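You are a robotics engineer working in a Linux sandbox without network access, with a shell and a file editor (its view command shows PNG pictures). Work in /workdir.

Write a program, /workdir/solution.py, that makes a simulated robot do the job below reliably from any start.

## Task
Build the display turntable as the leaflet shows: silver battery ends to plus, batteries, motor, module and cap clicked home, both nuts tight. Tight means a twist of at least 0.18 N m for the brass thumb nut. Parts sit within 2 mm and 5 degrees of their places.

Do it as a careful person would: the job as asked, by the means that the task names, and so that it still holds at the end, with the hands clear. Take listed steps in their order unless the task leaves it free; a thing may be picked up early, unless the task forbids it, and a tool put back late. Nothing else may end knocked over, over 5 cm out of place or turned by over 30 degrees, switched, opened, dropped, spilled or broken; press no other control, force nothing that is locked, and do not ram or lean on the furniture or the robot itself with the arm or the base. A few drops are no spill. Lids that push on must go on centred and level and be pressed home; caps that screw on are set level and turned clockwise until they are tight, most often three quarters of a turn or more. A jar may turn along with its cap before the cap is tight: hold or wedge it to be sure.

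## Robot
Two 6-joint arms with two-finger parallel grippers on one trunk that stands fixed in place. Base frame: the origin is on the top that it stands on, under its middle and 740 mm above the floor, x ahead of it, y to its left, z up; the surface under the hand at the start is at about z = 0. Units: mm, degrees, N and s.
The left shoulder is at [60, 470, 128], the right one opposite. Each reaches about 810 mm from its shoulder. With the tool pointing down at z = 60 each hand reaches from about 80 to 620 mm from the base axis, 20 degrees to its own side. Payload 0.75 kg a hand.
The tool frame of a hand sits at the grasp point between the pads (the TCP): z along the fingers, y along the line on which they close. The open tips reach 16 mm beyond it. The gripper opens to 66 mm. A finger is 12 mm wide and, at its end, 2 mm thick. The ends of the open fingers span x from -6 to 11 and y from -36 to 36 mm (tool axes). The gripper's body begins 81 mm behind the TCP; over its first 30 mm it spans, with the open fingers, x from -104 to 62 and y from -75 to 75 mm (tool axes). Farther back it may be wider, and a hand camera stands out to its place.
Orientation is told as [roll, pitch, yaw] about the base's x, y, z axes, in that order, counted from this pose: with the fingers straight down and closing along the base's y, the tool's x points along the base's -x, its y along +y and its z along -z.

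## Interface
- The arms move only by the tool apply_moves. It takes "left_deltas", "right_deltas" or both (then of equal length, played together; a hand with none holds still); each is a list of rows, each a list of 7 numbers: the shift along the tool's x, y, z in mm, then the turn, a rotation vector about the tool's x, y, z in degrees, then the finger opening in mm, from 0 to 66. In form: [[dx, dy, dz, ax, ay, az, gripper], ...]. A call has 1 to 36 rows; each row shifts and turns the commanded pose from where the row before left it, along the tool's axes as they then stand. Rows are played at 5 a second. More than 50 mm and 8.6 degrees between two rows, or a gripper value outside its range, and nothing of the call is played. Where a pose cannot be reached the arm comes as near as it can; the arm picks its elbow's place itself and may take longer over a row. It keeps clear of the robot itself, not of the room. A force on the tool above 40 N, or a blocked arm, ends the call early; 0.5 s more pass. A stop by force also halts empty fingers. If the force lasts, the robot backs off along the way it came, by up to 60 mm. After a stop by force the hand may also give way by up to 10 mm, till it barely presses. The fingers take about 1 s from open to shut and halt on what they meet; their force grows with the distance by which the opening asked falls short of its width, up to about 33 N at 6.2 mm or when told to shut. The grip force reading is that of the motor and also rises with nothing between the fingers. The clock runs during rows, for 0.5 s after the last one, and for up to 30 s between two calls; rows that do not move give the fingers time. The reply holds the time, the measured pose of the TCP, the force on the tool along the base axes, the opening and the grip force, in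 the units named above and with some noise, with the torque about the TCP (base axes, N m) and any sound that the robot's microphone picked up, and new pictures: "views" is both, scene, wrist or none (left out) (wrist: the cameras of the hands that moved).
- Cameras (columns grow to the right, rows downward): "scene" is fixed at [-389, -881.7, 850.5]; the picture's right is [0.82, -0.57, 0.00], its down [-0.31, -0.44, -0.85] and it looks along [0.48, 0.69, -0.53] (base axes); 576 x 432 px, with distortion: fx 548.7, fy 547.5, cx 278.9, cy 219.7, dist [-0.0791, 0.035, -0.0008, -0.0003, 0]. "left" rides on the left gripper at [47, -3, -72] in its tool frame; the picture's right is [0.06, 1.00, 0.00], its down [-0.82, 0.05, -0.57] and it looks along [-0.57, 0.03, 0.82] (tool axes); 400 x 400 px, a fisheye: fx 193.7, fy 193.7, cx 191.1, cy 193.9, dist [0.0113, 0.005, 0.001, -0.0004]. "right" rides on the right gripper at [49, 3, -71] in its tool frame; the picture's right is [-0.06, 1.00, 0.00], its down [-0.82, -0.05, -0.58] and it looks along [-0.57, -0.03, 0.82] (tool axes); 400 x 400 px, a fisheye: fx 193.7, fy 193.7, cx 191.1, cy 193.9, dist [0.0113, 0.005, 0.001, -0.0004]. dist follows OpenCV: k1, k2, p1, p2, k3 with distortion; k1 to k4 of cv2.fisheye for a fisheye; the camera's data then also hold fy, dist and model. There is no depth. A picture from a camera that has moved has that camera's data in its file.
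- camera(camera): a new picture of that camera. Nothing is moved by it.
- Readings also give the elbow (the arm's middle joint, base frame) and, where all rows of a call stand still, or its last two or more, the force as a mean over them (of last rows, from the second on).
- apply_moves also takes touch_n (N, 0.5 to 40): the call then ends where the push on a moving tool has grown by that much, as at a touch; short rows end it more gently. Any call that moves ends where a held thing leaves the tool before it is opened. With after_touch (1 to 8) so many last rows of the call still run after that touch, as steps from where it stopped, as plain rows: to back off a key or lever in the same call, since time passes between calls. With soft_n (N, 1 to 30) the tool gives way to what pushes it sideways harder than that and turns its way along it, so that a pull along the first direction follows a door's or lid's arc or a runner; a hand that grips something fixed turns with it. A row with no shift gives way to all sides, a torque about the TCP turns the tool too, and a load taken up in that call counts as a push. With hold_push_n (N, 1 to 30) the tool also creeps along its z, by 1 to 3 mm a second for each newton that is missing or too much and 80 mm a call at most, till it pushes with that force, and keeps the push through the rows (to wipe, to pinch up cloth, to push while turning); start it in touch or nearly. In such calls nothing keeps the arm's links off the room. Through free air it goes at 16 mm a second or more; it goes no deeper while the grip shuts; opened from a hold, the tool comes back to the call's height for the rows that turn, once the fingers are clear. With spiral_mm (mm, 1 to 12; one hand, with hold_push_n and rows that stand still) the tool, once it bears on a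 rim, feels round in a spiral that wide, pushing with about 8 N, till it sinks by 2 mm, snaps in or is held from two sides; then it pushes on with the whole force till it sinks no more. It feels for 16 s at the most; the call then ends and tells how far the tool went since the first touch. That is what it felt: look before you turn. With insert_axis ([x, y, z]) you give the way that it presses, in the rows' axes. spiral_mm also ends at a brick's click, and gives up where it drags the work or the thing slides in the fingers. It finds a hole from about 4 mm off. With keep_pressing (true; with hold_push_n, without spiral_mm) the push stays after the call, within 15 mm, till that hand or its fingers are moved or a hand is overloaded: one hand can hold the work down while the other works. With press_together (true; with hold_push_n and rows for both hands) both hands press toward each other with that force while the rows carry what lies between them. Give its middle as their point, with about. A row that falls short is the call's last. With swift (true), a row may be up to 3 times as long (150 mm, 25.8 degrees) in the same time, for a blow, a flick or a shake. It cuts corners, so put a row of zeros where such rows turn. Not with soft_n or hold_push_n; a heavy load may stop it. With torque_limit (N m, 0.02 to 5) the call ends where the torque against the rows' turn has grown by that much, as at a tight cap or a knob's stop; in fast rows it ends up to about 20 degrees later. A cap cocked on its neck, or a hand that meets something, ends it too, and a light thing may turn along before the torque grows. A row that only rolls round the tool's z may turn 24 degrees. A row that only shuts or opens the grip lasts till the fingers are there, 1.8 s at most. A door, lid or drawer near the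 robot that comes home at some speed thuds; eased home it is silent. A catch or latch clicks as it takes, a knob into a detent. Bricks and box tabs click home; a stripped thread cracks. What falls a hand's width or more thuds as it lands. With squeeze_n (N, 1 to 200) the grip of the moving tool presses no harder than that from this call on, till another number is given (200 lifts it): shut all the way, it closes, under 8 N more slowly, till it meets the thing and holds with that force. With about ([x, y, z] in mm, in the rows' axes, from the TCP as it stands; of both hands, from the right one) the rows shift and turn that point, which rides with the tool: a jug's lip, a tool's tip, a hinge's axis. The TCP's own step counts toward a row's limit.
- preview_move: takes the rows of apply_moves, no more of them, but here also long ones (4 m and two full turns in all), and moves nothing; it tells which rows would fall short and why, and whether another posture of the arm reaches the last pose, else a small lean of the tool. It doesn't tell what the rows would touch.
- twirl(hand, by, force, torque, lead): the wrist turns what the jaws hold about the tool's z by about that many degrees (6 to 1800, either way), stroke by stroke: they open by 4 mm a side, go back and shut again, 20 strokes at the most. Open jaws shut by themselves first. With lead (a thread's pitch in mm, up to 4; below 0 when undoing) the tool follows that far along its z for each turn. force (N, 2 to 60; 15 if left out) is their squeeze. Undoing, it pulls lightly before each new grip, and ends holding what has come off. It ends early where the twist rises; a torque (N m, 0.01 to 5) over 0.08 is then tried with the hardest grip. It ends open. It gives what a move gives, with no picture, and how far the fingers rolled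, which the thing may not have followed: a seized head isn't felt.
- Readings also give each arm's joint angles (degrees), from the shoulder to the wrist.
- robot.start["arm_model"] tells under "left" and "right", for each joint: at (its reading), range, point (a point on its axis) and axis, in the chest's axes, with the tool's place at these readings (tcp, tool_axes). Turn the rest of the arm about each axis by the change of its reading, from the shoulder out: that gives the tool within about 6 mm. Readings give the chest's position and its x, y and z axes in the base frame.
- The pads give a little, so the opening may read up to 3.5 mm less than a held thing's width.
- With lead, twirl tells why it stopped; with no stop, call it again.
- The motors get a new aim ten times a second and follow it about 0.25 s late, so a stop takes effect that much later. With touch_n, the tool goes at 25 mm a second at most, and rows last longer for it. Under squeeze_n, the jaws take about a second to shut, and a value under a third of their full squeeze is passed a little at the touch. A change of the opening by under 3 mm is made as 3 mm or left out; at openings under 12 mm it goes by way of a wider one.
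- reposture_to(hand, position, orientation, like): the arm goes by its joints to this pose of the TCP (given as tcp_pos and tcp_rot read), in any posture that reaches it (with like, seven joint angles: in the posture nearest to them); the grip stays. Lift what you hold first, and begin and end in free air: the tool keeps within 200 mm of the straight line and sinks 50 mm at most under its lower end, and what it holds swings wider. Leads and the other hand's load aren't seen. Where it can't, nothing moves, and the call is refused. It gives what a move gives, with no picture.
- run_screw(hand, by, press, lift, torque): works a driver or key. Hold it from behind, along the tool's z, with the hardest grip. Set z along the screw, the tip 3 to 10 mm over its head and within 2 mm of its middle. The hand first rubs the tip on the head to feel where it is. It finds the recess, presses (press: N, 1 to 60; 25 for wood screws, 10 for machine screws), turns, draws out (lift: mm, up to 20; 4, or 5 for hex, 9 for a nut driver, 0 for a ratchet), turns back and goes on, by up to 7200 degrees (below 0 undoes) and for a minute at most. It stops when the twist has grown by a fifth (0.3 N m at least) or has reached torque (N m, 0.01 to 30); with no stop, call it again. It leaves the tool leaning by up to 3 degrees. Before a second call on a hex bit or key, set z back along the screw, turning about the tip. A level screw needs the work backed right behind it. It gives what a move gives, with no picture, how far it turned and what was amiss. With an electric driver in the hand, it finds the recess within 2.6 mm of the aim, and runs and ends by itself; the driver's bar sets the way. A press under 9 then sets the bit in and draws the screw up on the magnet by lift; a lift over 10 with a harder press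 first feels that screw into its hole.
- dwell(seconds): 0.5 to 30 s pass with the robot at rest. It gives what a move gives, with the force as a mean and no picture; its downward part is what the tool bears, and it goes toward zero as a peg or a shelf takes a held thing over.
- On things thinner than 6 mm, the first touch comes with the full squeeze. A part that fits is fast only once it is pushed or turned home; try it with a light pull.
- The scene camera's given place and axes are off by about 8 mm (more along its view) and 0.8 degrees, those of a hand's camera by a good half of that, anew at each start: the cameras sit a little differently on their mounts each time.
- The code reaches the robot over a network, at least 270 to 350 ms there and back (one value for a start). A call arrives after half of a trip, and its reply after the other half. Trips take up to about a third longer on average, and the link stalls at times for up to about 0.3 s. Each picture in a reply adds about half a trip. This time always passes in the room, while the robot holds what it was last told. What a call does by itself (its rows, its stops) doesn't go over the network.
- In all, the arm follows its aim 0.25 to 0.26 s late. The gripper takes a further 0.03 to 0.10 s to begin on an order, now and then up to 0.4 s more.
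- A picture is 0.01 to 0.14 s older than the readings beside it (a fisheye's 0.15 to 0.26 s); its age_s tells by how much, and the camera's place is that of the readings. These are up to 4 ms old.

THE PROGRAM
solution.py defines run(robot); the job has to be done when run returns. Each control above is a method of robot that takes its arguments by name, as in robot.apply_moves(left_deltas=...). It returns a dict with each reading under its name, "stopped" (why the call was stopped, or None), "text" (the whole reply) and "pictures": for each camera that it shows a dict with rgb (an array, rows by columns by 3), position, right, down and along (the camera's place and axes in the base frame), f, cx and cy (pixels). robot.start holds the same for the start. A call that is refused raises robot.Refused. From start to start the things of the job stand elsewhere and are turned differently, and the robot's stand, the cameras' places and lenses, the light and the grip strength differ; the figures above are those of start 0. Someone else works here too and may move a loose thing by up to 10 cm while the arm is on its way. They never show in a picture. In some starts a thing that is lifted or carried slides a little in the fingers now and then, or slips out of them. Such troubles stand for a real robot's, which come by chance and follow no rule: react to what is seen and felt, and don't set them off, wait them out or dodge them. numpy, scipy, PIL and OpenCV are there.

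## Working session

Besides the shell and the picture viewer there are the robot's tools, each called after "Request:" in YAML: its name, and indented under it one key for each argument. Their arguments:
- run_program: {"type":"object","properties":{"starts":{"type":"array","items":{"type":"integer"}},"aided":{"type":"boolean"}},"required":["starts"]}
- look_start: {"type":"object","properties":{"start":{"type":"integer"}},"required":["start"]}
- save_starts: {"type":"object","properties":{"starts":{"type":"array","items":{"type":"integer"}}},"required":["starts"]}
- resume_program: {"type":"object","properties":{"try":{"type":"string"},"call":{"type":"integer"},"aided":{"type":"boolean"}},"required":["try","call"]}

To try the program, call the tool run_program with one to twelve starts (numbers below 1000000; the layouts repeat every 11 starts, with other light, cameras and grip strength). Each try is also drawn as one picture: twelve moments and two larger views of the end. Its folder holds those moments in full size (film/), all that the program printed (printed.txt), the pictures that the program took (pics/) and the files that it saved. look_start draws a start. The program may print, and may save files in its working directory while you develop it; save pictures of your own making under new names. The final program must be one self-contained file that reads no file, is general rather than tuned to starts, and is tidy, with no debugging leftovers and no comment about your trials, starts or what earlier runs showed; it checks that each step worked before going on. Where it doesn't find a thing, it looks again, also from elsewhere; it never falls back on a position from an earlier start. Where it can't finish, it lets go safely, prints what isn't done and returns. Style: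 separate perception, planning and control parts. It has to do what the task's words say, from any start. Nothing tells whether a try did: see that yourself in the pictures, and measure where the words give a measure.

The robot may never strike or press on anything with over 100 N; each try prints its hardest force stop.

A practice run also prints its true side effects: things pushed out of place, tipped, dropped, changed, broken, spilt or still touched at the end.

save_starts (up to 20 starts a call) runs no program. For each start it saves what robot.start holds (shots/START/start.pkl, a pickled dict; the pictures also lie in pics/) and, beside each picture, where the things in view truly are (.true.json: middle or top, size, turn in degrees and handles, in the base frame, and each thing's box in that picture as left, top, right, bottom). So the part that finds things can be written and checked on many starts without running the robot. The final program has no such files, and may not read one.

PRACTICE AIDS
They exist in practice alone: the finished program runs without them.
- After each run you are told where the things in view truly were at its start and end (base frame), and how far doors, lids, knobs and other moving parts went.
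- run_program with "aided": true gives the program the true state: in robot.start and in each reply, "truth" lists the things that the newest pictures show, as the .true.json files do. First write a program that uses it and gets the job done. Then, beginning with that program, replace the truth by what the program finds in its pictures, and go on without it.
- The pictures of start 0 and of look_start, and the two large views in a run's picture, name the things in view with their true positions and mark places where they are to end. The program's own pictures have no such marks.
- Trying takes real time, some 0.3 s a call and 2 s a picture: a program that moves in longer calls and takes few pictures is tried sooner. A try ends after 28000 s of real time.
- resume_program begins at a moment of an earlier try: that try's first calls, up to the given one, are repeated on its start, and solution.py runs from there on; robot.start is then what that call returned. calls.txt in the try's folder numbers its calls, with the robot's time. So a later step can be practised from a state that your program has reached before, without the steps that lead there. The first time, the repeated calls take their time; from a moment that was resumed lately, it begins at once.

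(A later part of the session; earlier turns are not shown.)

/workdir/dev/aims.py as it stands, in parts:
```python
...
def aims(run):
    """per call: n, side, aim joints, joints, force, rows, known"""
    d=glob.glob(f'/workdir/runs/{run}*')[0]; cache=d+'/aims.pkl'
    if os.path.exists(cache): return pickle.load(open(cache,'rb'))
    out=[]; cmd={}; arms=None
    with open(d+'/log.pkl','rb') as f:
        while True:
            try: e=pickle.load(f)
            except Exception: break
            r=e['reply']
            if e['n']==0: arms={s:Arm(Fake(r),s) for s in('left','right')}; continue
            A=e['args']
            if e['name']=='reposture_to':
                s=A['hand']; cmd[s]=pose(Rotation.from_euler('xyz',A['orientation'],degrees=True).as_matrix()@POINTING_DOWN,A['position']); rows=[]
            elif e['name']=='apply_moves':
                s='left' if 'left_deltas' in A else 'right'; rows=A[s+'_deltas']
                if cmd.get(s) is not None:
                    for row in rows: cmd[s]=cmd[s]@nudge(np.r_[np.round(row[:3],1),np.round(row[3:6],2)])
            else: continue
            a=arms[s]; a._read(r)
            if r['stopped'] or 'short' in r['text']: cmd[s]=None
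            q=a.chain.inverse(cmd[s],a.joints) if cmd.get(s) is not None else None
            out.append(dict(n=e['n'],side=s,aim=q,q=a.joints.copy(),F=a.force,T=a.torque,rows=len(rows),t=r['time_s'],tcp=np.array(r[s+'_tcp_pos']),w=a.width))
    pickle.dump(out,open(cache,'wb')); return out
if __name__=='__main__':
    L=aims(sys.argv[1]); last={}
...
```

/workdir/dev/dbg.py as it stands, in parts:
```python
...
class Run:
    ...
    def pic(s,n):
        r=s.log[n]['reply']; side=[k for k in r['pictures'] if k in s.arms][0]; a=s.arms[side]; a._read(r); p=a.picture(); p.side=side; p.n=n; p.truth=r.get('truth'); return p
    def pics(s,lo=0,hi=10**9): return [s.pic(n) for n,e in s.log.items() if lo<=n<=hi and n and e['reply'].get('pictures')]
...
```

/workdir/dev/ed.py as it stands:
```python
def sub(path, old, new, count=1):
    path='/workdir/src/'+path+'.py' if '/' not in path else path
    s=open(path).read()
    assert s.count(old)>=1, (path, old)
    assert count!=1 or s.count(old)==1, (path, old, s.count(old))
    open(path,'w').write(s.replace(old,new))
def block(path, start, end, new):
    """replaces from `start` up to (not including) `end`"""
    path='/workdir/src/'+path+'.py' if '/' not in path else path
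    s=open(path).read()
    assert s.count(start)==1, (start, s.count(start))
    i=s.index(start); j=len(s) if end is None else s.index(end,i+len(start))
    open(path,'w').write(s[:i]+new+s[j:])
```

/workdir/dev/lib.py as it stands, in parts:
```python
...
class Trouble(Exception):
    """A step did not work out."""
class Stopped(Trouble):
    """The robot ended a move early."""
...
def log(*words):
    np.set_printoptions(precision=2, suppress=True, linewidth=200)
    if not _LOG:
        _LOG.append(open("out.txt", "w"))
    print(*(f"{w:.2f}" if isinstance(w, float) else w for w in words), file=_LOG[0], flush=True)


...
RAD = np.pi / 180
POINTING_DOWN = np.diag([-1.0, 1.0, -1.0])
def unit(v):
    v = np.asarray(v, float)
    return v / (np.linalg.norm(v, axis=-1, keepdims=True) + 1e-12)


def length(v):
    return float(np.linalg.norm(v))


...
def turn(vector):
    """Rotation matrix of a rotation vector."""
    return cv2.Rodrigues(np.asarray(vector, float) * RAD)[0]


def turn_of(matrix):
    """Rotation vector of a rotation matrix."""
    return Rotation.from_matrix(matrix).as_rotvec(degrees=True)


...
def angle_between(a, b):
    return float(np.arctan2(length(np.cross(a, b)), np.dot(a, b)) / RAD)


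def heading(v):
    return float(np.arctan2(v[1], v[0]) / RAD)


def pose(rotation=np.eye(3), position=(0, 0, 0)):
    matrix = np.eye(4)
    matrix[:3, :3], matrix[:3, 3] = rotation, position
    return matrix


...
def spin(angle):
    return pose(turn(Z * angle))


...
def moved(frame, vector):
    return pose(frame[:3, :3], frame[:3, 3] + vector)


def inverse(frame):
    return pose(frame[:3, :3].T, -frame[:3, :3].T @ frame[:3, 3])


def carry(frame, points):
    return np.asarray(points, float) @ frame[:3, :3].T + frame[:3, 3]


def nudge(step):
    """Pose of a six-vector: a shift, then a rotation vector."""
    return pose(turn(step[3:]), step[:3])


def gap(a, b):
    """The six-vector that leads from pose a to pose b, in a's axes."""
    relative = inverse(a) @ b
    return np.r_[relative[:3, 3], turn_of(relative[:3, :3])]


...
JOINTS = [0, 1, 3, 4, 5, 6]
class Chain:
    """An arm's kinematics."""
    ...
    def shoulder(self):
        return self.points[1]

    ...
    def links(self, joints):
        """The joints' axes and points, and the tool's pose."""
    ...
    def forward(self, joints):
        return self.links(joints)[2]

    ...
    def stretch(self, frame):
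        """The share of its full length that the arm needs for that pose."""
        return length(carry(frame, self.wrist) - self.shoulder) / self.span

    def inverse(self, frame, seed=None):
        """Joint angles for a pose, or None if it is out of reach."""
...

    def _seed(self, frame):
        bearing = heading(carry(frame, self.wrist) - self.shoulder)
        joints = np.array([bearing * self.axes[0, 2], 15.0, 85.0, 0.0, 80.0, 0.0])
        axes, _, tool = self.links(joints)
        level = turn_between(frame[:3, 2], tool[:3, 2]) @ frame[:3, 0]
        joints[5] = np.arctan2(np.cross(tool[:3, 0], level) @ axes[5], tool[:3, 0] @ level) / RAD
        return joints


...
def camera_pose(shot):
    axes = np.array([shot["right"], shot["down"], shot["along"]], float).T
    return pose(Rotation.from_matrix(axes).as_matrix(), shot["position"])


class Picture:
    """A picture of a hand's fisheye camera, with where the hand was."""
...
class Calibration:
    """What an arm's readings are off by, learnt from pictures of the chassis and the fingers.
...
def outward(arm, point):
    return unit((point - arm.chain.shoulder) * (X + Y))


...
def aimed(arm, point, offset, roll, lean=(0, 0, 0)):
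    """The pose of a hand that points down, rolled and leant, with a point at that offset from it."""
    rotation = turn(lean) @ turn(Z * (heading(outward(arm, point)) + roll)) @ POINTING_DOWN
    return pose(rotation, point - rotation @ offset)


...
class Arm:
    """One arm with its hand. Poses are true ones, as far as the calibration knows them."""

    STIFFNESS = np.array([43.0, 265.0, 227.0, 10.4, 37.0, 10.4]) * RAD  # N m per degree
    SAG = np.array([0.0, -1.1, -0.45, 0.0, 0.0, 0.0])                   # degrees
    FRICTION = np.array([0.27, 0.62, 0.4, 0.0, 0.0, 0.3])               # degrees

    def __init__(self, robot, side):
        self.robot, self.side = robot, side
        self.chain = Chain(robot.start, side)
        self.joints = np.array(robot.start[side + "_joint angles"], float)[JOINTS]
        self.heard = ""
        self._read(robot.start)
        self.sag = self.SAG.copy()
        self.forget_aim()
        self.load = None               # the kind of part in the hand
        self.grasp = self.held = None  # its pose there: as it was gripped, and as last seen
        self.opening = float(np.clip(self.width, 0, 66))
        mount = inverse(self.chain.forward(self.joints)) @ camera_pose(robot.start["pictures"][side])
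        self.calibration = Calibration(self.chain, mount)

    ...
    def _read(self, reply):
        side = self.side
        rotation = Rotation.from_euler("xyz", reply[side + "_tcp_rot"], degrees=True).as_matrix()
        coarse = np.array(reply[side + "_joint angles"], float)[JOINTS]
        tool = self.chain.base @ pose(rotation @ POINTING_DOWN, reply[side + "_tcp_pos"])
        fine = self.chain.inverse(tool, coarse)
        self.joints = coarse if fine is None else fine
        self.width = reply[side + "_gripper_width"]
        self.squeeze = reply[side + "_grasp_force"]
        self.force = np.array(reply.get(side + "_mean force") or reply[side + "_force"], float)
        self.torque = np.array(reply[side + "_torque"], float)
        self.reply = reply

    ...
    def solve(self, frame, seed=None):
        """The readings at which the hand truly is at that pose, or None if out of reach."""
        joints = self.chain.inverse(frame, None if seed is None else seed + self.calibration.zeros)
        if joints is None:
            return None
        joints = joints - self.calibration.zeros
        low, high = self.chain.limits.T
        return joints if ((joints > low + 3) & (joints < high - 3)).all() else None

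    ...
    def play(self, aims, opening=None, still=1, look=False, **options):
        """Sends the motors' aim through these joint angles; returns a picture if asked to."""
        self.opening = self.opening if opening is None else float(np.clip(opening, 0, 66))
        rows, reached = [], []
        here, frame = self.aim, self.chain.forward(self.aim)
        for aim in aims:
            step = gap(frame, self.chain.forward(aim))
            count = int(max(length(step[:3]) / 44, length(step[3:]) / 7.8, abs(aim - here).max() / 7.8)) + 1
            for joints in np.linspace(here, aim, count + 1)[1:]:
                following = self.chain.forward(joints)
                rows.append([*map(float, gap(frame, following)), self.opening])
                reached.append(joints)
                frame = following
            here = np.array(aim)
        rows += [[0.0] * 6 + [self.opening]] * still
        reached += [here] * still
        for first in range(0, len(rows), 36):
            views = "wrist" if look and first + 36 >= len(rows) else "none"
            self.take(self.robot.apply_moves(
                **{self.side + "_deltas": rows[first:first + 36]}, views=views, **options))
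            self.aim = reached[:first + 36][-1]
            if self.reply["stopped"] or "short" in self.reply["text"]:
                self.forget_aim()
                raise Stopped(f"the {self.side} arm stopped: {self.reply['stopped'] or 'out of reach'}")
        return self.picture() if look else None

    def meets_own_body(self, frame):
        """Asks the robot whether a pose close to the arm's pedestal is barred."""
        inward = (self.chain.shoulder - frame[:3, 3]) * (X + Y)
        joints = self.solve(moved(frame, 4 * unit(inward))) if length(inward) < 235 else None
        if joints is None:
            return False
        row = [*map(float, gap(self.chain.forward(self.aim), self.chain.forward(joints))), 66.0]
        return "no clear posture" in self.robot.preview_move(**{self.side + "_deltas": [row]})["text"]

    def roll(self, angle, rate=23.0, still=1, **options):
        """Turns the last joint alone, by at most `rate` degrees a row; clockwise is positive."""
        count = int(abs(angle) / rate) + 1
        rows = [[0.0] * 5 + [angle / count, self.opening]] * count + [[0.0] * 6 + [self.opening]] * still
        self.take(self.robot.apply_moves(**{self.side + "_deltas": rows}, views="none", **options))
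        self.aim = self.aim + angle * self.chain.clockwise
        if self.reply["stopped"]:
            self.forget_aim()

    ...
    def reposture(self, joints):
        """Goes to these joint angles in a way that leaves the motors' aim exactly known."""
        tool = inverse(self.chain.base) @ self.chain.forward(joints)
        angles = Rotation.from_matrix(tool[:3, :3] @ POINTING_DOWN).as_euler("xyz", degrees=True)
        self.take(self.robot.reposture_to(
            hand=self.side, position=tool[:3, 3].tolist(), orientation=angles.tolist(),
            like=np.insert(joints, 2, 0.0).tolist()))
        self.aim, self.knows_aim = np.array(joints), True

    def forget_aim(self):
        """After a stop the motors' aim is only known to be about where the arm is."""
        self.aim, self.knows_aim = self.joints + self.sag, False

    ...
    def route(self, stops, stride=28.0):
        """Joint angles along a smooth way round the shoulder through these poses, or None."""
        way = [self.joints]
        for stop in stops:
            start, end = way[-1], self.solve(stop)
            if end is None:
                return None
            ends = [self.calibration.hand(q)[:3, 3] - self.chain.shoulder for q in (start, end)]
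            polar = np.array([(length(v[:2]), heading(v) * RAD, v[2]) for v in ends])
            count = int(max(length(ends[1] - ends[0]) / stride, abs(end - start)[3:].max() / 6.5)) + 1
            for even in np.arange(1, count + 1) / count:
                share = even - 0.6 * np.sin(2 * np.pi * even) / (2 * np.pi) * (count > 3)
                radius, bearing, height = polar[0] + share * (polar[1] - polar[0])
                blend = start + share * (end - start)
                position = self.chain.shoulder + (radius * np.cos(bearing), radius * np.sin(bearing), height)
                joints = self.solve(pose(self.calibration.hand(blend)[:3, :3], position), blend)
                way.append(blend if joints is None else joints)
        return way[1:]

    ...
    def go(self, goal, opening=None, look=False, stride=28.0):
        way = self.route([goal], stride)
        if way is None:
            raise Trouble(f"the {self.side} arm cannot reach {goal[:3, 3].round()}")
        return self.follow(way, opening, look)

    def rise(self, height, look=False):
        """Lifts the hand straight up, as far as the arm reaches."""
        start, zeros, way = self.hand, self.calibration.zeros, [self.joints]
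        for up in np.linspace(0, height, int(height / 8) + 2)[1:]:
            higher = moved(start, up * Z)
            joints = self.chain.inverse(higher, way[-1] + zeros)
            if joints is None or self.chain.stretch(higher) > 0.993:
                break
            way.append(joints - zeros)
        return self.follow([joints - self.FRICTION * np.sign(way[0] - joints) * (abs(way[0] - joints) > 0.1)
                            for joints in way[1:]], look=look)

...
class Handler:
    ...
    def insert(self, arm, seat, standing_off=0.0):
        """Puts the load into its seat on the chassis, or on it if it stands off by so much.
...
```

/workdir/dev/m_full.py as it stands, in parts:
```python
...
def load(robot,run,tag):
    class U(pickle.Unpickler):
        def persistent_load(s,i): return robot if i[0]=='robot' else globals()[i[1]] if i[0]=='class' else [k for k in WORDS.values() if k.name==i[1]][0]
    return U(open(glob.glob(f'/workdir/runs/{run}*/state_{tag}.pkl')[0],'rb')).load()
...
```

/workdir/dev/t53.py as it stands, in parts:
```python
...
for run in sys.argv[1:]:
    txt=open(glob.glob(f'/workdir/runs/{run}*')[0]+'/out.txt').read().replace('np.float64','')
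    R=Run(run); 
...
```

```bash
cd /workdir; sed -n 1,140p runs/032_start14/out.txt | cut -c1-190 | sed 's/np.float64//g' | tail -125
```

```text
    pic 77 held [ 0.48  0.22 19.49] tilt 1.40 w 12.80 [([334.0, 20.0, 68.0], 3)] ERR left battery| 0.43 1.03 -1.92 1.03 0.43
  chassis [ 0.17  0.21 -0.13 -0.    0.01  0.04] 0.59 297
  inhand [ 0.24 -0.06 -0.13 -0.01 -0.83  0.24] 0.56 [ 0.61 -0.17 -0.43  0.01 -2.89  0.09] 0.56 88
    pic 81 held [ 0.42  0.28 19.65] tilt 1.12 w 12.80 [([330.0, 22.0, 50.0], 3)] ERR left battery| -0.08 -0.18 -1.85 -0.18 -0.08
  at [-0.07  0.6   9.83]
     lower 0.00 [0.03 0.89 7.43] [ 0.17 -0.05  0.06] [ 1.2 -4.6  1.9] 
     lower 0 [0.03 0.35 6.23] [ 0.07 -0.05  0.06] [ 1.7 -4.2  2.3] 
     lower 0 [-0.23  0.61  4.73] [-0.02 -0.16  0.05] [ 4.6 -8.6  4.4] 
     lower 0 [-0.23  0.61  4.73] [-0.02 -0.16  0.05] [-0.9 -0.7  3.4] 
     lower 2.50 [0.17 0.51 3.53] [-0.02 -0.16  0.15] [ 6.4 -9.8  8.3] 
     lower 2.50 [0.18 0.47 3.12] [-0.12 -0.16  0.15] [ 5.3 -8.9  9.2] 
     lower 3.00 [0.14 0.57 3.13] [-0.12 -0.06  0.27] [-0.1 -0.4  5.9] 
     lower 3.00 [0.1  0.57 3.13] [-0.13  0.04  0.28] [-3.7  6.6  4.5] 
  down 3.13 
     lower 0.00 [0.11 0.53 3.12] [-0.23  0.03  0.28] [-3.5  4.5  7.5] 
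     lower 5.00 [ 0.01  0.58 -0.48] [-0.34  0.32  0.44] [ 2.7 -4.4 10.7] snap
  pushed [ 0.01  0.58 -0.48] [ 2.7 -4.4 10.7] snap
  chassis [-0.05  0.16  0.13 -0.   -0.02  0.01] 0.62 1220
  seated [-0.67 -0.2   0.97 -0.    0.33  0.01] 0.64 1.00 208
STEP 1 battery call 102 sim 267.80 wall 148.55 cpu 22.10
  inspect left [('battery', [232.8, 350.0, 10.5], 0, (0.6))]
PLAN battery left 7.71 0.00 [391. 120.  10.]
  track [-0.19 -0.11 -0.15  0.    0.03  0.42] 0.68 0.68 120
  track [ 0.34 -0.16  0.06 -0.    0.19 -0.23] 0.65 0.65 118
  miss [ 0.65 -0.    0.1 ] [ 0.05 -1.84  2.98]
  closed 12.80 29.20 [-0.5  -0.44  2.84]
  inhand [-0.6   0.36 -0.06 -0.01 -0.69 -0.15] 0.60 [-1.04  0.43  0.6  -0.03 -1.44 -0.17] 0.61 87
    pic 187 held [ 1.5   0.36 19.65] tilt 0.74 w 12.80 [([229.0, 352.0, 17.0], 2)] 
  inhand [-0.15 -0.23  0.12  0.01 -0.4   0.5 ] 0.59 [-0.48 -0.21  0.69  0.01 -1.07  0.57] 0.59 86
    pic 188 held [ 1.29  0.13 19.78] tilt 1.55 w 12.80 [([229.0, 352.0, 48.0], 2)] 
  inhand [-0.3  -0.12 -0.09  0.    0.89  0.49] 0.62 [-0.27 -0.14 -0.15  0.01  1.3   0.49] 0.63 86
    pic 189 held [ 1.31  0.23 19.56] tilt 1.43 w 12.80 [([389.0, 126.0, 49.0], 2)] 
     lower 0.00 [ 0.63 -0.42  5.49] [-0.07 -0.08  0.  ] [0.5 0.9 2.1] 
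     lower 0.00 [ 0.61 -0.4   4.08] [ 0. -0.  0.] [-0.5  0.   0.8] 
     lower 0 [ 1.06 -0.94  2.98] [-0.13 -0.15  0.01] [ 0.4 -0.9  2.6] 
     lower 0 [ 1.17 -1.05  1.28] [-0.13 -0.15  0.01] [ 1.2 -1.6  3.4] 
     lower 0 [ 0.97 -1.15  0.18] [-0.13 -0.15  0.01] [ 0.5 -1.   1.9] 
     lower 0 [ 0.97 -1.15 -0.33] [-0.13 -0.15 -0.09] [0.6 0.  3.6] 
     lower 2.50 [ 1.08 -1.25 -0.93] [-0.13 -0.15 -0.09] [ 1.6 -1.8  7.3] 
     lower 3.00 [ 1.2  -1.27 -0.93] [-0.2  -0.23 -0.09] [-0.9  0.   8.2] 
     lower 3.00 [ 1.1  -1.27 -0.93] [-0.2  -0.23 -0.09] [-0.21  0.99  7.78] 
  inspect left [('battery', [391.5, 117.0, 9.7], 0, (0.61)), ('nut', [310.3, 146.8, 9.4], 0, (0.73)), ('ball', [404.1, 192.4, 8.7], 0, (0.58)), ('ball', [435.7,
PLAN battery left 4.74 14.00 False
  track [-0.18 -0.13 -0.06  0.   -0.25  0.15] 0.70 0.70 118
  track [-0.34 -0.01  0.05  0.   -0.27  0.09] 0.59 0.59 117
  miss [-2.65 -0.75 -0.06] [-0.14 -0.69  1.87]
  closed 12.60 28.70 [-2.79  2.52  1.65]
  inhand [-1.61  0.22 -0.72  0.04 -0.75  0.83] 0.60 [-1.82  0.19 -0.6   0.01 -1.19  1.05] 0.60 79
    pic 218 held [ 1.47  0.24 18.98] tilt 0.57 w 12.60 [([390.0, 120.0, 17.0], 5)] 
  inhand [-0.16 -0.01 -0.1  -0.06  0.15 -0.9 ] 0.64 [-0.07 -0.02 -0.28 -0.03  0.24 -0.99] 0.64 82
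    pic 219 held [ 1.32  0.24 18.88] tilt 0.55 w 12.60 [([391.0, 119.0, 47.0], 5)] 
  inhand [-0.24 -0.26 -0.09 -0.    0.15  0.02] 0.76 [-0.2  -0.28 -0.16 -0.01  0.2   0.04] 0.76 79
    pic 221 held [ 1.25 -0.02 18.9 ] tilt 1.19 w 12.80 [([298.0, 19.0, 69.0], 5)] ERR left battery| -0.80 0.78 -0.51 -0.79 0.80
  chassis [-0.35  0.49  0.05  0.   -0.1   0.09] 0.68 349
  inhand [-0.27 -0.14  0.01 -0.02  0.35 -0.31] 0.73 [-0.34 -0.13  0.18 -0.01  0.39 -0.31] 0.73 83
    pic 225 held [ 1.24  0.11 18.99] tilt 0.35 w 12.80 [([292.0, 18.0, 51.0], 5)] ERR left battery| 0.15 0.61 -1.55 -0.61 -0.16
  at [ 0.61 -0.95 11.34]
     lower 0.00 [ 0.85 -1.09  9.34] [-0.14 -0.21  0.08] [-0.4 -1.9  3.2] 
     lower 0 [0.82 0.26 6.14] [ 0.05 -0.1   0.11] [-2.   1.9  1.5] 
     lower 0 [0.68 0.49 5.74] [0.15 0.   0.14] [-1.5  0.6  4. ] 
     lower 2.50 [0.55 0.48 3.84] [0.14 0.1  0.17] [-2.2  3.4  6.2] 
     lower 0 [0.56 0.44 3.84] [0.04 0.09 0.17] [ 0.5 -3.6  9.2] 
     lower 2.50 [0.56 0.44 3.74] [0.04 0.09 0.07] [-2.7  6.1  6.9] 
     lower 3.00 [0.56 0.44 3.74] [0.04 0.09 0.07] [-2.9  4.1  8.8] 
     lower 3.00 [0.53 0.44 3.64] [0.03 0.19 0.09] [-2.86  4.26  8.4 ] 
  down 3.64 
     lower 0.00 [0.53 0.44 3.54] [0.03 0.19 0.09] [-1.6  1.9  9.9] 
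     lower 5.00 [ 0.3   0.46 -0.66] [0.13 0.29 0.12] [-0.6  1.5 13.8] snap
  pushed [ 0.3   0.46 -0.66] [-0.6  1.5 13.8] snap
  chassis [ 0.33 -0.93  0.05  0.03 -0.07 -0.08] 0.62 1076
  seated [-0.66 -0.12 -0.16  0.    0.67  1.38] 0.58 1.00 205
STEP 2 module call 245 sim 436.30 wall 248.14 cpu 28.34
  tight travel -22.02
  no view the right arm finds no clear way to [165.  69.  82.]
  inspect right [('module', [176.0, 71.5, 7.8], 0, (0.57)), ('nut', [274.0, 102.7, 9.7], 0, (0.67)), ('ball', [205.6, 110.8, 9.6], 0, (0.5))]
PLAN module right 0.15 0.00 False
  track [-0.22  0.12  0.11 -0.02  0.18 -0.22] 0.65 0.65 113
  track [ 0.11 -0.43  0.11  0.14 -0.35 -0.  ] 0.52 0.52 113
  miss [ 0.46  0.19 -1.05] [-0.54 -3.73  1.73]
  closed 17.20 28.50 [-0.96 -6.58  2.01]
  inhand [-0.    0.17 -0.25  0.19  0.41  0.18] 0.49 [ 0.47  0.24 -1.13  0.41  0.47  0.04] 0.49 95
    pic 257 held [ 2.07  0.14 19.2 ] tilt 0.73 w 17.20 [([174.0, 72.0, 19.0], 0)] 
  inhand [ 0.17  0.07 -0.15  0.07  0.07 -0.06] 0.59 [ 0.53  0.12 -0.83  0.09  0.01 -0.11] 0.60 99
    pic 258 held [ 2.24  0.2  19.04] tilt 0.84 w 17.20 [([174.0, 73.0, 45.0], 0)] 
  inhand [ 0.06  0.13 -0.12 -0.07  0.37  0.02] 0.70 [ 0.29  0.17 -0.49 -0.11  0.52 -0.06] 0.70 97
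    pic 259 held [ 2.17  0.28 19.07] tilt 0.20 w 17.20 [([366.0, -18.0, 60.0], 1)] 
  chassis [-0.5   0.02 -0.07  0.04  0.02 -0.12] 0.64 328
  inhand [ 0.12  0.14 -0.08 -0.02 -0.12 -0.3 ] 0.67 [ 0.22  0.18 -0.16 -0.07 -1.02 -0.46] 0.68 98
    pic 263 held [ 2.17  0.28 19.11] tilt 0.72 w 17.20 [([367.0, -20.0, 49.0], 1)] 
  at [0.89 0.01 9.77]
     lower 0.00 [1.64 0.89 9.03] [ 0.25 -0.68  0.  ] [-1.3  0.4  2. ] 
     lower 0.00 [1.83 0.89 8.43] [ 0.25 -0.68  0.01] [-0.5  0.1  1.4] 
     lower 2.50 [-0.11  0.9   4.6 ] [ 0.35 -0.36  0.25] [0.5 1.6 3. ] 
     lower 0 [-0.12  0.9   4.1 ] [ 0.35 -0.36  0.25] [0.2 2.6 3. ] 
     lower 2.50 [-0.    0.94  3.08] [ 0.45 -0.45  0.36] [-6.  -7.9  5.4] 
     lower 2.50 [-0.    0.94  2.99] [ 0.45 -0.45  0.36] [-4.7 -5.4  6.8] 
     lower 3.00 [-0.    1.04  2.98] [ 0.45 -0.45  0.36] [0.5 2.2 9.4] 
     lower 3.00 [-0.    1.04  2.98] [ 0.45 -0.45  0.36] [0.37 2.62 9.66] 
  down 2.98 
     lower 0.00 [-0.    1.04  2.88] [ 0.45 -0.45  0.36] [ 1.1  2.7 11.9] 
     lower 5.00 [0.02 1.08 2.77] [ 0.55 -0.54  0.37] [ 0.   0.6 14.3] 
     lower 10.00 [0.16 1.38 2.37] [ 0.56 -0.65  0.26] [ 0.9  2.6 22.8] 
     lower 15.00 [0.16 1.48 1.97] [ 0.56 -0.65  0.27] [-3.4 -3.7 26.5] 
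     lower 20.00 [0.06 1.48 1.87] [ 0.56 -0.65  0.27] [-0.2  1.  29.6] 
     lower 25.00 [-0.1   0.37 -3.46] [ 0.26 -0.55  0.3 ] [-1.5 -0.9 29.1] snap
  pushed [-0.1   0.37 -3.46] [-1.5 -0.9 29.1] snap
  chassis [ 0.57 -0.11 -0.13  0.06  0.11  0.2 ] 0.63 803
  seated [ 0.07  0.07 -1.26 -0.52  0.32 -0.35] 0.73 1.00 236
STEP 3 motor call 287 sim 523.70 wall 305.54 cpu 31.40
  inspect left [('nut', [310.7, 145.9, 8.7], 0, (0.74)), ('nut', [274.8, 102.7, 9.9], 0, (0.72)), ('motor', [224.3, 171.4, 10.0], 0, (0.58)), ('ball', [204.2, 1
PLAN motor left 0.63 7.00 False
  track [-0.41  0.2   0.02 -0.14  0.9  -0.  ] 0.56 0.56 126
  track [ 0.26 -0.21 -0.03  0.15  0.4   0.  ] 0.49 0.49 115
  miss [ 0.08 -0.26 -0.4 ] [-0.43 -1.2   3.1 ]
  closed 24.40 29.10 [-0.4  -0.17  4.23]
  inhand [-0.45  0.11 -0.19 -0.24  0.77  0.13] 0.42 [-0.55  0.12  0.05 -0.84  1.75  1.16] 0.42 86
    pic 299 held [ 3.49  0.19 28.06] tilt 1.53 w 24.40 [([223.0, 173.0, 22.0], 0)] 
  inhand [-0.05  0.1  -0.02 -0.12  0.17  0.06] 0.53 [-0.13 -0.01  0.12 -0.67  0.4   0.9 ] 0.55 85
    pic 300 held [ 3.49  0.32 28.03] tilt 1.60 w 24.40 [([222.0, 173.0, 52.0], 0)] 
  inhand [-0.03  0.2   0.11 -0.15  0.14  0.07] 0.49 [-0.54  0.23  1.1  -0.37  0.57  0.4 ] 0.50 85
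    pic 301 held [ 3.5   0.43 28.16] tilt 0.82 w 24.40 [([282.0, -51.0, 70.0], 2)] ERR left motor| -0.85 1.05 -0.90 1.25 0.50
  chassis [ 0.29  0.68  0.09 -0.01 -0.12 -0.18] 0.62 422
  inhand [ 0.01  0.1   0.07 -0.    0.18 -0.  ] 0.41 [-0.18  0.19  0.39  0.1   0.36 -0.2 ] 0.40 85
    pic 305 held [ 3.55  0.29 28.13] tilt 0.15 w 24.40 [([277.0, -51.0, 52.0], 1)] ERR left motor| -0.77 -0.05 -0.72 0.64 -0.43
  at [0.88 0.3  9.24]
```

```bash
cd /workdir; cp -r src src_v7; cat > src/50_control.py <<'E'
# =====================================================================================
# Control
# =====================================================================================

class Arm:
    """One arm with its hand. Poses are true ones, as far as the calibration knows them.

    The joints are springs with friction: each stays put while the motor's aim is within a dead
    band. A turn of the aim also shakes the wrist a little, so the last of a way is made of shifts.
    """

    STIFFNESS = np.array([43.0, 265.0, 227.0, 10.4, 37.0, 10.4]) * RAD  # N m per degree

    def __init__(self, robot, side):
        self.robot, self.side = robot, side
        self.chain = Chain(robot.start, side)
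        self.heard = ""
        self._take(robot.start)
        self._forget_aim()
        self.load = None               # the kind of part in the hand
        self.grasp = self.held = None  # its pose there: as it was gripped, and as last seen
        self.opening = float(np.clip(self.width, 0, 66))
        mount = inverse(self.chain.forward(self.joints)) @ camera_pose(robot.start["pictures"][side])
        self.calibration = Calibration(self.chain, mount)

    # ---- state

    @property
    def hand(self):
        return self.calibration.hand(self.joints)

    def _take(self, reply):
        side = self.side
        rotation = Rotation.from_euler("xyz", reply[side + "_tcp_rot"], degrees=True).as_matrix()
        coarse = np.array(reply[side + "_joint angles"], float)[JOINTS]
        tool = self.chain.base @ pose(rotation @ POINTING_DOWN, reply[side + "_tcp_pos"])
        self.joints = self.chain.refine(tool, coarse)
        self.width = reply[side + "_gripper_width"]
        self.force = np.array(reply.get(side + "_mean force") or reply[side + "_force"], float)
        self.torque = np.array(reply[side + "_torque"], float)
        self.heard += str(reply.get("heard") or "")
        self.reply = reply

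    def _forget_aim(self):
        """After a stop the motors' aim is only known to be about where the arm is."""
        self.aim, self.knows_aim = self.chain.holding(self.joints), False

    def miss(self, goal, point):
        """The way from a point of the tool to where it would be at that pose."""
        return carry(goal, point) - carry(self.hand, point)

    def has_lost_load(self):
        return self.load is not None and self.width < 0.5 * self.load.width

    def picture(self):
        return Picture(self.reply["pictures"][self.side], self.joints, self.width, self.calibration)

    def solve(self, frame, seed=None):
        """The readings at which the hand truly is at that pose, or None if out of reach."""
        joints = self.chain.inverse(frame, None if seed is None else seed + self.calibration.zeros)
        if joints is None:
            return None
        joints = joints - self.calibration.zeros
        low, high = self.chain.limits.T
        return joints if ((joints > low + 3) & (joints < high - 3)).all() else None

    def jacobian(self, point):
        return self.chain.jacobian(self.joints + self.calibration.zeros, point)[0]

    # ---- calls to the robot

    def play(self, aims, opening=None, still=1, look=False):
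        """Sends the motors' aim through these joint angles; returns a picture if asked to."""
        self.opening = self.opening if opening is None else float(np.clip(opening, 0, 66))
        steps, here, frame = [], self.aim, self.chain.forward(self.aim)
        for aim in aims:
            whole = gap(frame, self.chain.forward(aim))
            count = int(max(length(whole[:3]) / 44, length(whole[3:]) / 7.8, abs(aim - here).max() / 7.8)) + 1
            for joints in np.linspace(here, aim, count + 1)[1:]:
                step = gap(frame, self.chain.forward(joints))
                steps.append(np.r_[step[:3].round(1), step[3:].round(2)])  # as the robot rounds them
                frame = frame @ nudge(steps[-1])
            here = aim
        self._send(steps + [np.zeros(6)] * still, self.chain.refine(frame, here), look)
        return self.picture() if look else None

    def roll(self, angle, rate=23.0, still=1, **options):
        """Turns the last joint alone, by at most `rate` degrees a row; clockwise is positive."""
        count = int(abs(angle) / rate) + 1
        stride = round(angle / count, 2)
        aim = self.chain.refine(self.chain.forward(self.aim) @ spin(count * stride),
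                                self.aim + count * stride * self.chain.clockwise)
        self._send([np.r_[0, 0, 0, stride * Z]] * count + [np.zeros(6)] * still, aim, **options)

    def _send(self, steps, aim, look=False, **options):
        rows = [[*map(float, step), self.opening] for step in steps]
        for first in range(0, len(rows), 36):
            views = "wrist" if look and first + 36 >= len(rows) else "none"
            self._take(self.robot.apply_moves(
                **{self.side + "_deltas": rows[first:first + 36]}, views=views, **options))
            if self.reply["stopped"] or "short" in self.reply["text"]:
                self._forget_aim()
                raise Stopped(f"the {self.side} arm stopped: {self.reply['stopped'] or 'out of reach'}")
        self.aim = aim

    def reposture(self, joints):
        """Goes to these joint angles in a way that leaves the motors' aim exactly known."""
        tool = inverse(self.chain.base) @ self.chain.forward(joints)
        angles = Rotation.from_matrix(tool[:3, :3] @ POINTING_DOWN).as_euler("xyz", degrees=True)
        self._take(self.robot.reposture_to(
            hand=self.side, position=tool[:3, 3].tolist(), orientation=angles.tolist(),
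            like=np.insert(joints, 2, 0.0).tolist()))
        self.aim, self.knows_aim = np.array(joints), True

    def meets_own_body(self, frame):
        """Asks the robot whether a pose close to the arm's pedestal is barred."""
        inward = (self.chain.shoulder - frame[:3, 3]) * (X + Y)
        joints = self.solve(moved(frame, 4 * unit(inward))) if length(inward) < 235 else None
        if joints is None:
            return False
        row = [*map(float, gap(self.chain.forward(self.aim), self.chain.forward(joints))), 66.0]
        return "no clear posture" in self.robot.preview_move(**{self.side + "_deltas": [row]})["text"]

    def set_opening(self, opening):
        self.play([], opening, still=2)

    def look(self):
        return self.play([], still=2, look=True)

    # ---- free moves

    def route(self, stops, stride=28.0):
        """Joint angles along a smooth way round the shoulder through these poses, or None."""
        way = [self.joints]
        for stop in stops:
            start, end = way[-1], self.solve(stop)
            if end is None:
                return None
            ends = [self.calibration.hand(q)[:3, 3] - self.chain.shoulder for q in (start, end)]
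            polar = np.array([(length(v[:2]), heading(v) * RAD, v[2]) for v in ends])
            count = int(max(length(ends[1] - ends[0]) / stride, abs(end - start)[3:].max() / 6.5)) + 1
            for even in np.arange(1, count + 1) / count:
                share = even - 0.6 * np.sin(2 * np.pi * even) / (2 * np.pi) * (count > 3)
                radius, bearing, height = polar[0] + share * (polar[1] - polar[0])
                blend = start + share * (end - start)
                position = self.chain.shoulder + (radius * np.cos(bearing), radius * np.sin(bearing), height)
                joints = self.solve(pose(self.calibration.hand(blend)[:3, :3], position), blend)
                way.append(blend if joints is None else joints)
        return way[1:]

    def follow(self, way, opening=None, look=False):
        return self.play([self.chain.holding(joints) for joints in way], opening, 3 if look else 1, look)

    def go(self, goal, opening=None, look=False, stride=28.0):
        way = self.route([goal], stride)
        if way is None:
            raise Trouble(f"the {self.side} arm cannot reach {goal[:3, 3].round()}")
        return self.follow(way, opening, look)

    def rise(self, height, look=False):
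        """Lifts the hand straight up, as far as the arm reaches."""
        start, zeros, joints, aims = self.hand, self.calibration.zeros, self.joints, []
        for up in np.linspace(0, height, int(height / 8) + 2)[1:]:
            higher = moved(start, up * Z)
            if self.chain.stretch(higher) > 0.993:
                break
            joints = self.chain.refine(higher, joints + zeros) - zeros
            aims.append(self.chain.holding(joints, joints - self.joints))
        return self.play(aims, still=3 if look else 1, look=look)

    # ---- fine moves

    def align(self, goal, point):
        """Turns all joints so that the hand, and above all a point of it, comes to a pose close by."""
        twist = turn_of(goal[:3, :3] @ self.hand[:3, :3].T)
        motion = np.linalg.solve(self.jacobian(point), np.r_[self.miss(goal, point), twist])
        self.play([self.chain.holding(self.joints + motion, motion)])

    def glide(self, step, point):
        """Moves a point of the tool by a small step, through that shift of the aim which will do it."""
        sag, friction = self.chain.dead_band(self.joints)
        lead = self.aim - self.joints - sag
        low, high = np.minimum(lead, -friction), np.maximum(lead, friction)
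        effects = self.jacobian(point)[:3]
        shares = np.linalg.inv(self.chain.jacobian(self.aim)[0])[:, :3]
        sideways, offset = unit(effects[:, 0]), np.zeros(3)
        if abs(step @ sideways) < 0.35:
            step, offset = step - (step @ sideways) * sideways, -lead[0] * effects[:, 0]
        for _ in range(60):
            reach = lead + shares @ offset
            offset += 0.4 * (step - effects @ (reach - np.clip(reach, low, high)))
        self.play([self.aim + shares @ offset if length(offset) > 1e3 else self.chain.refine(moved(self.chain.forward(self.aim), offset), self.aim)])

    def descend(self, goal, point, height, steering=0.8, stride=2.5):
        """Lets a point of the tool sink to some height over its place, unless something bears it.

        `steering` is the share of its error to the side that each step makes good.
        Returns the height that it is at.
        """
        miss, lag, unloaded = self.miss(goal, point), 0.0, self.force[2]
        while -miss[2] > height + 0.6 and "snap" not in self.heard:
            down = np.clip(-miss[2] - height, 1.2, stride)
            self.glide(steering * miss * (X + Y) - down * Z, point)
            before, miss = miss, self.miss(goal, point)
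            lag = max(lag + 0.75 * down - (miss - before)[2], 0)
            log("     glide", -miss, turn_of(self.hand[:3, :3] @ goal[:3, :3].T), self.force, lag, self.heard)
            if lag < 0.5:
                unloaded = self.force[2]
            elif lag > 4.5 or self.force[2] > unloaded + 4:
                break
        return -miss[2]

    def relax(self, opening=None):
        self.play([self.chain.holding(self.joints)], opening, still=1 if opening is None else 2)

    def bear_down(self, force, point):
        """Aims the joints so that a point of the tool pushes straight down and gives way sideways."""
        jacobian = self.jacobian(point)
        lead = jacobian[2] * -force / (1000 * RAD * self.STIFFNESS)
        self.play([self.chain.holding(self.joints, np.linalg.solve(jacobian, np.r_[-Z, 0, 0, 0])) + lead])
E
cd dev; python3 - <<'E'
from ed import *
sub('15_chain','''    def _seed(self, frame):''','''    def refine(self, frame, joints):
        """Joint angles for a pose that these ones nearly give."""
        exact = self.inverse(frame, joints)
        return joints if exact is None else exact

    def dead_band(self, joints):
        """How far the motors' aims lead joints that rest: the middle of that band, and half its width."""
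        axes, points, _ = self.links(joints)
        elbow, wrist = np.cross(points[[2, 4]] - self.shoulder, -Z) @ axes[1]
        return (np.array([0, -wrist / 400, (elbow - wrist) / 450, 0, 0, 0]),
                np.array([0.24, 0.11 + wrist / 830, 0.36, 0, 0, 0.18]))

    def holding(self, joints, motion=0.0):
        """The motors' aim that holds these joint angles, or brings the joints there by that motion."""
        sag, friction = self.dead_band(joints)
        return joints + sag + friction * np.clip(motion / 0.1, -1, 1)

    def _seed(self, frame):''')
E
cd ..; python3 build.py >/dev/null; cat build.py; cat dev/dbg.py | head -60
```

```text
"""build.py [dev_main.py]: concatenates src/*.py into solution.py (with a dev main appended) and dev/lib.py"""
import glob,sys
text='\n\n'.join(open(f).read() for f in sorted(glob.glob('/workdir/src/*.py')))
open('/workdir/dev/lib.py','w').write(text)
if len(sys.argv)>1: text+='\n\nimport sys; sys.path.insert(0,"/workdir/dev")\n'+open(sys.argv[1]).read()
open('/workdir/solution.py','w').write(text)
"""helpers for full runs: R=Run('029_start14'); R.pic(n) -> Picture of call n; R.w(step)"""
from tools import *
import glob,pickle,lib
KINDS={k.name:k for k,_ in LEAFLET}
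class U(pickle.Unpickler):
    def persistent_load(s,i): return None if i[0]=='robot' else getattr(lib,i[1]) if i[0]=='class' else KINDS[i[1]]
class Run:
    def __init__(s,run,lo=0,hi=10**9):
        s.dir=glob.glob(f'/workdir/runs/{run}*')[0]; s.log={}
        with open(s.dir+'/log.pkl','rb') as f:
            while True:
                try: e=pickle.load(f)
                except (EOFError,pickle.UnpicklingError): break
                if lo<=e['n']<=hi and e['reply']: s.log[e['n']]=e
                if e['n']>hi: break
        s.b=s.state(min(int(p.split('_')[-1][:-4]) for p in glob.glob(s.dir+'/state_*.pkl')))
        s.arms={a.side:a for a in s.b.crew.arms}
    def state(s,i): return U(open(f'{s.dir}/state_{i}.pkl','rb')).load()
    def w(s,i): return s.state(i).crew.workplace
    def pic(s,n):
        r=s.log[n]['reply']; side=[k for k in r['pictures'] if k in s.arms][0]; a=s.arms[side]; a._read(r); p=a.picture(); p.side=side; p.n=n; p.truth=r.get('truth'); return p
    def pics(s,lo=0,hi=10**9): return [s.pic(n) for n,e in s.log.items() if lo<=n<=hi and n and e['reply'].get('pictures')]
    def hand(s,n,side): a=s.arms[side]; a._read(s.log[n]['reply']); return a.hand
```

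```bash
cd /workdir; sed -i 's/self.play(\[self.aim + shares @ offset if length(offset) > 1e3 else self.chain.refine(moved(self.chain.forward(self.aim), offset), self.aim)\])/self.play([self.chain.refine(moved(self.chain.forward(self.aim), offset), self.aim)])/' src/50_control.py; sed -i 's/a._read(/a._take(/g' dev/dbg.py dev/aims.py dev/tools.py; python3 build.py; cat > dev/sim.py <<'E'
"""dead-band model of the arm, for trying the fine control"""
import lib, pickle, glob, sys
from lib import *
lib.log=lambda *a: None
START=pickle.load(open(glob.glob('/workdir/runs/034*/log.pkl')[0],'rb'))['reply']
class Sim:
    def __init__(s,side,rng,err=1.0):
        s.start=START; s.side=side; s.c=Chain(START,side); s.rng=rng; s.floor=None
        s.ds=err*rng.normal(size=6)*[.02,.12,.08,.05,.08,.03]; s.kf=1+err*.12*rng.normal(size=6); s.o=turn(rng.normal(size=3)*50); s.po=rng.random(3); s.calls=0
    def settle(s):
        r=Rotation.from_matrix(s.o@s.cmd[:3,:3]).as_quat(); r=np.round(r/0.005)*0.005
        f=pose(s.o.T@Rotation.from_quat(r).as_matrix(),np.round(s.cmd[:3,3]+s.po)-s.po)
        a=s.c.inverse(f,s.q)
        if a is None: return
        sag,fr=s.c.dead_band(s.q); lead=a-s.q-sag-s.ds; fr=fr*s.kf+[0,0,0,.05,.05,0]
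        s.q=s.q+lead-np.clip(lead,-fr,fr)+0.012*np.clip(lead/fr,-1,1)
    def reply(s):
        t=s.c.forward(s.q); e=Rotation.from_matrix(t[:3,:3]@POINTING_DOWN).as_euler('xyz',degrees=True); p=s.side+'_'
        return {p+'tcp_rot':e.round(1),p+'tcp_pos':t[:3,3].round(1),p+'joint angles':np.insert(s.q,2,0).round(1),p+'gripper_width':66,p+'force':[0,0,0],p+'torque':[0,0,0],'stopped':None,'text':''}
    def reposture_to(s,hand,position,orientation,like):
        s.cmd=pose(Rotation.from_euler('xyz',orientation,degrees=True).as_matrix()@POINTING_DOWN,position); s.q=np.array(like)[JOINTS]; s.settle(); return s.reply()
    def apply_moves(s,**k):
        s.calls+=1
        for r in k[s.side+'_deltas']: s.cmd=s.cmd@nudge(np.r_[np.round(r[:3],1),np.round(r[3:6],2)]); s.settle()
        return s.reply()
def trials(fn,n=60,radii=(220,300,380,430,480,520,545),z=50,err=1.0):
    for r in radii:
        out=[]
        for i in range(n):
            rng=np.random.default_rng(i); side=('left','right')[i%2]; S=Sim(side,rng,err); a=Arm(S,side); sg=np.sign(a.chain.shoulder[1])
            b=rng.uniform(-70,-10)*sg*RAD; p=a.chain.shoulder*(X+Y)+(r*np.cos(b),r*np.sin(b),z)
            pt=np.array([1.5,0,22.]); goal=aimed(a,p,pt,rng.uniform(-90,90))
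            far=within(a,moved(goal,(rng.normal()*30,rng.normal()*30,70))); a.reposture(a.solve(far)); a.go(within(a,moved(goal,26*Z))); S.calls=0
            res=fn(a,goal,pt); o=outward(a,p); m=-a.miss(goal,pt)
            out.append([m@o,m@np.cross(Z,o),m[2],length(m[:2]),angle_between(a.hand[:3,2],goal[:3,2]),abs(gap(goal,a.hand)[5]),S.calls,*([] if res is None else res)])
        out=np.array(out); print(f'r {r} str {a.chain.stretch(goal):.2f}: rad {out[:,0].mean():5.2f}+-{out[:,0].std():.2f} tan {out[:,1].std():.2f} z {out[:,2].mean():5.2f}+-{out[:,2].std():.2f} | lat90 {np.percentile(out[:,3],90):.2f} max {out[:,3].max():.2f} tilt {out[:,4].mean():.2f}/{out[:,4].max():.2f} yaw {out[:,5].max():.2f} calls {out[:,6].mean():.1f}',out[:,7:].mean(0).round(2),out[:,7:].max(0).round(2) if out.shape[1]>7 else '')
def within(a,h):
    while a.chain.stretch(h)>0.985: h=moved(h,-4*outward(a,h[:3,3]))
    return h
if __name__=='__main__':
    a=Arm(Sim('right',np.random.default_rng(0)),'right'); print(a.chain.dead_band(a.joints)); a=Arm(Sim('left',np.random.default_rng(0)),'left'); print(a.chain.dead_band(a.joints))
    def f(a,g,p): a.align(moved(g,16*Z),p); a.descend(g,p,0)
    trials(f,40)
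E
cd dev; time python3 sim.py
```

```text
(array([ 0.        , -0.79740813, -0.62758536,  0.        ,  0.        ,
        0.        ]), array([0.24      , 0.49429307, 0.36      , 0.        , 0.        ,
       0.18      ]))
(array([ 0.        , -1.32577762, -0.5944905 ,  0.        ,  0.        ,
        0.        ]), array([0.24      , 0.74892898, 0.36      , 0.        , 0.        ,
       0.18      ]))
r 220 str 0.43: rad -0.35+-0.55 tan 0.26 z -0.49+-0.62 | lat90 1.15 max 1.47 tilt 0.31/0.86 yaw 0.69 calls 6.5 [] 
r 300 str 0.55: rad -0.22+-0.64 tan 0.25 z -0.39+-0.60 | lat90 1.18 max 1.67 tilt 0.34/0.71 yaw 0.55 calls 6.3 [] 
r 380 str 0.67: rad -0.35+-0.69 tan 0.23 z -0.51+-0.55 | lat90 1.20 max 1.62 tilt 0.39/0.81 yaw 0.53 calls 6.2 [] 
r 430 str 0.75: rad -0.24+-0.56 tan 0.27 z -0.51+-0.61 | lat90 1.03 max 1.28 tilt 0.45/1.12 yaw 0.48 calls 6.3 [] 
r 480 str 0.83: rad -0.24+-0.62 tan 0.31 z -0.64+-0.78 | lat90 1.09 max 1.53 tilt 0.61/1.44 yaw 0.51 calls 6.3 [] 
r 520 str 0.89: rad -0.17+-0.41 tan 0.26 z -0.48+-0.76 | lat90 0.75 max 1.17 tilt 0.46/1.22 yaw 0.52 calls 6.6 [] 
r 545 str 0.93: rad -0.28+-0.46 tan 0.35 z -0.63+-0.90 | lat90 1.02 max 1.87 tilt 0.40/0.81 yaw 0.56 calls 6.9 [] 
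real	0m12.691s
user	0m12.573s
sys	0m0.112s
```

```bash
cd /workdir/dev; cat > t60.py <<'E'
from sim import *
for g in (0.3,0.5):
  for st in (1.5,2.5):
    print('gain',g,'stride',st)
    def f(a,G,p): a.align(moved(G,16*Z),p); a.descend(G,p,8,0.8); a.descend(G,p,0,g,st)
    trials(f,30,(250,430,520,565))
print('blind 20')
def f(a,G,p): a.align(moved(G,16*Z),p); a.descend(G,p,0,0.6); h=a.descend(G,p,-25,0,1.5); a.descend(moved(G,-25*Z),p,0,0); return [h>-24]
trials(f,30,(250,430,520,565))
E
time python3 t60.py
```

```text
gain 0.3 stride 1.5
r 250 str 0.48: rad -0.62+-0.88 tan 0.47 z -0.55+-0.69 | lat90 1.67 max 3.16 tilt 0.32/0.57 yaw 0.55 calls 7.6 [] 
r 430 str 0.75: rad -0.55+-0.89 tan 0.33 z -0.58+-0.63 | lat90 1.66 max 2.87 tilt 0.47/1.33 yaw 0.48 calls 7.6 [] 
r 520 str 0.89: rad -0.21+-0.76 tan 0.40 z -0.32+-0.62 | lat90 1.39 max 2.46 tilt 0.45/1.44 yaw 0.52 calls 8.3 [] 
r 565 str 0.96: rad -0.22+-0.58 tan 0.38 z -0.53+-0.98 | lat90 1.03 max 1.68 tilt 0.52/1.62 yaw 0.52 calls 7.5 [] 
gain 0.3 stride 2.5
r 250 str 0.48: rad -0.75+-0.86 tan 0.39 z -0.58+-0.58 | lat90 1.77 max 3.11 tilt 0.32/0.57 yaw 0.55 calls 6.5 [] 
r 430 str 0.75: rad -0.54+-0.85 tan 0.29 z -0.79+-0.69 | lat90 1.57 max 2.93 tilt 0.46/1.02 yaw 0.48 calls 6.4 [] 
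r 520 str 0.89: rad -0.30+-0.73 tan 0.34 z -0.34+-0.68 | lat90 1.13 max 2.51 tilt 0.41/1.44 yaw 0.52 calls 6.8 [] 
r 565 str 0.96: rad -0.33+-0.59 tan 0.33 z -0.62+-0.95 | lat90 1.21 max 1.78 tilt 0.51/1.39 yaw 0.52 calls 6.2 [] 
gain 0.5 stride 1.5
r 250 str 0.48: rad -0.45+-0.71 tan 0.38 z -0.51+-0.69 | lat90 1.52 max 2.02 tilt 0.34/1.08 yaw 0.55 calls 7.6 [] 
r 430 str 0.75: rad -0.37+-0.70 tan 0.33 z -0.42+-0.61 | lat90 1.01 max 2.70 tilt 0.43/1.02 yaw 0.48 calls 7.5 [] 
r 520 str 0.89: rad -0.23+-0.65 tan 0.36 z -0.22+-0.71 | lat90 1.22 max 1.77 tilt 0.48/1.44 yaw 0.52 calls 8.0 [] 
r 565 str 0.96: rad -0.40+-0.68 tan 0.37 z -0.45+-0.83 | lat90 1.58 max 1.92 tilt 0.56/1.62 yaw 0.52 calls 7.3 [] 
gain 0.5 stride 2.5
r 250 str 0.48: rad -0.65+-0.81 tan 0.35 z -0.60+-0.66 | lat90 1.62 max 2.96 tilt 0.35/0.81 yaw 0.55 calls 6.5 [] 
r 430 str 0.75: rad -0.32+-0.64 tan 0.30 z -0.64+-0.81 | lat90 1.21 max 1.85 tilt 0.45/1.12 yaw 0.48 calls 6.4 [] 
r 520 str 0.89: rad -0.23+-0.62 tan 0.30 z -0.25+-0.74 | lat90 1.11 max 1.70 tilt 0.46/1.44 yaw 0.52 calls 6.7 [] 
r 565 str 0.96: rad -0.34+-0.59 tan 0.32 z -0.86+-1.18 | lat90 1.35 max 1.78 tilt 0.53/1.62 yaw 0.52 calls 6.3 [] 
blind 20
r 250 str 0.48: rad -1.74+-7.41 tan 1.25 z -25.41+-0.57 | lat90 13.46 max 20.18 tilt 0.28/0.51 yaw 0.55 calls 18.8 [0.] [0.]
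r 430 str 0.75: rad -2.90+-5.41 tan 0.74 z -25.50+-0.52 | lat90 11.32 max 12.66 tilt 0.46/1.12 yaw 0.54 calls 17.5 [0.] [0.]
r 520 str 0.89: rad -1.36+-3.59 tan 0.73 z -25.38+-0.63 | lat90 5.62 max 12.58 tilt 0.59/1.58 yaw 0.51 calls 19.5 [0.] [0.]
r 565 str 0.96: rad -1.51+-2.50 tan 0.76 z -25.58+-1.00 | lat90 2.78 max 13.16 tilt 0.55/1.36 yaw 0.52 calls 18.4 [0.] [0.]
real	0m34.556s
user	0m34.463s
sys	0m0.057s
```

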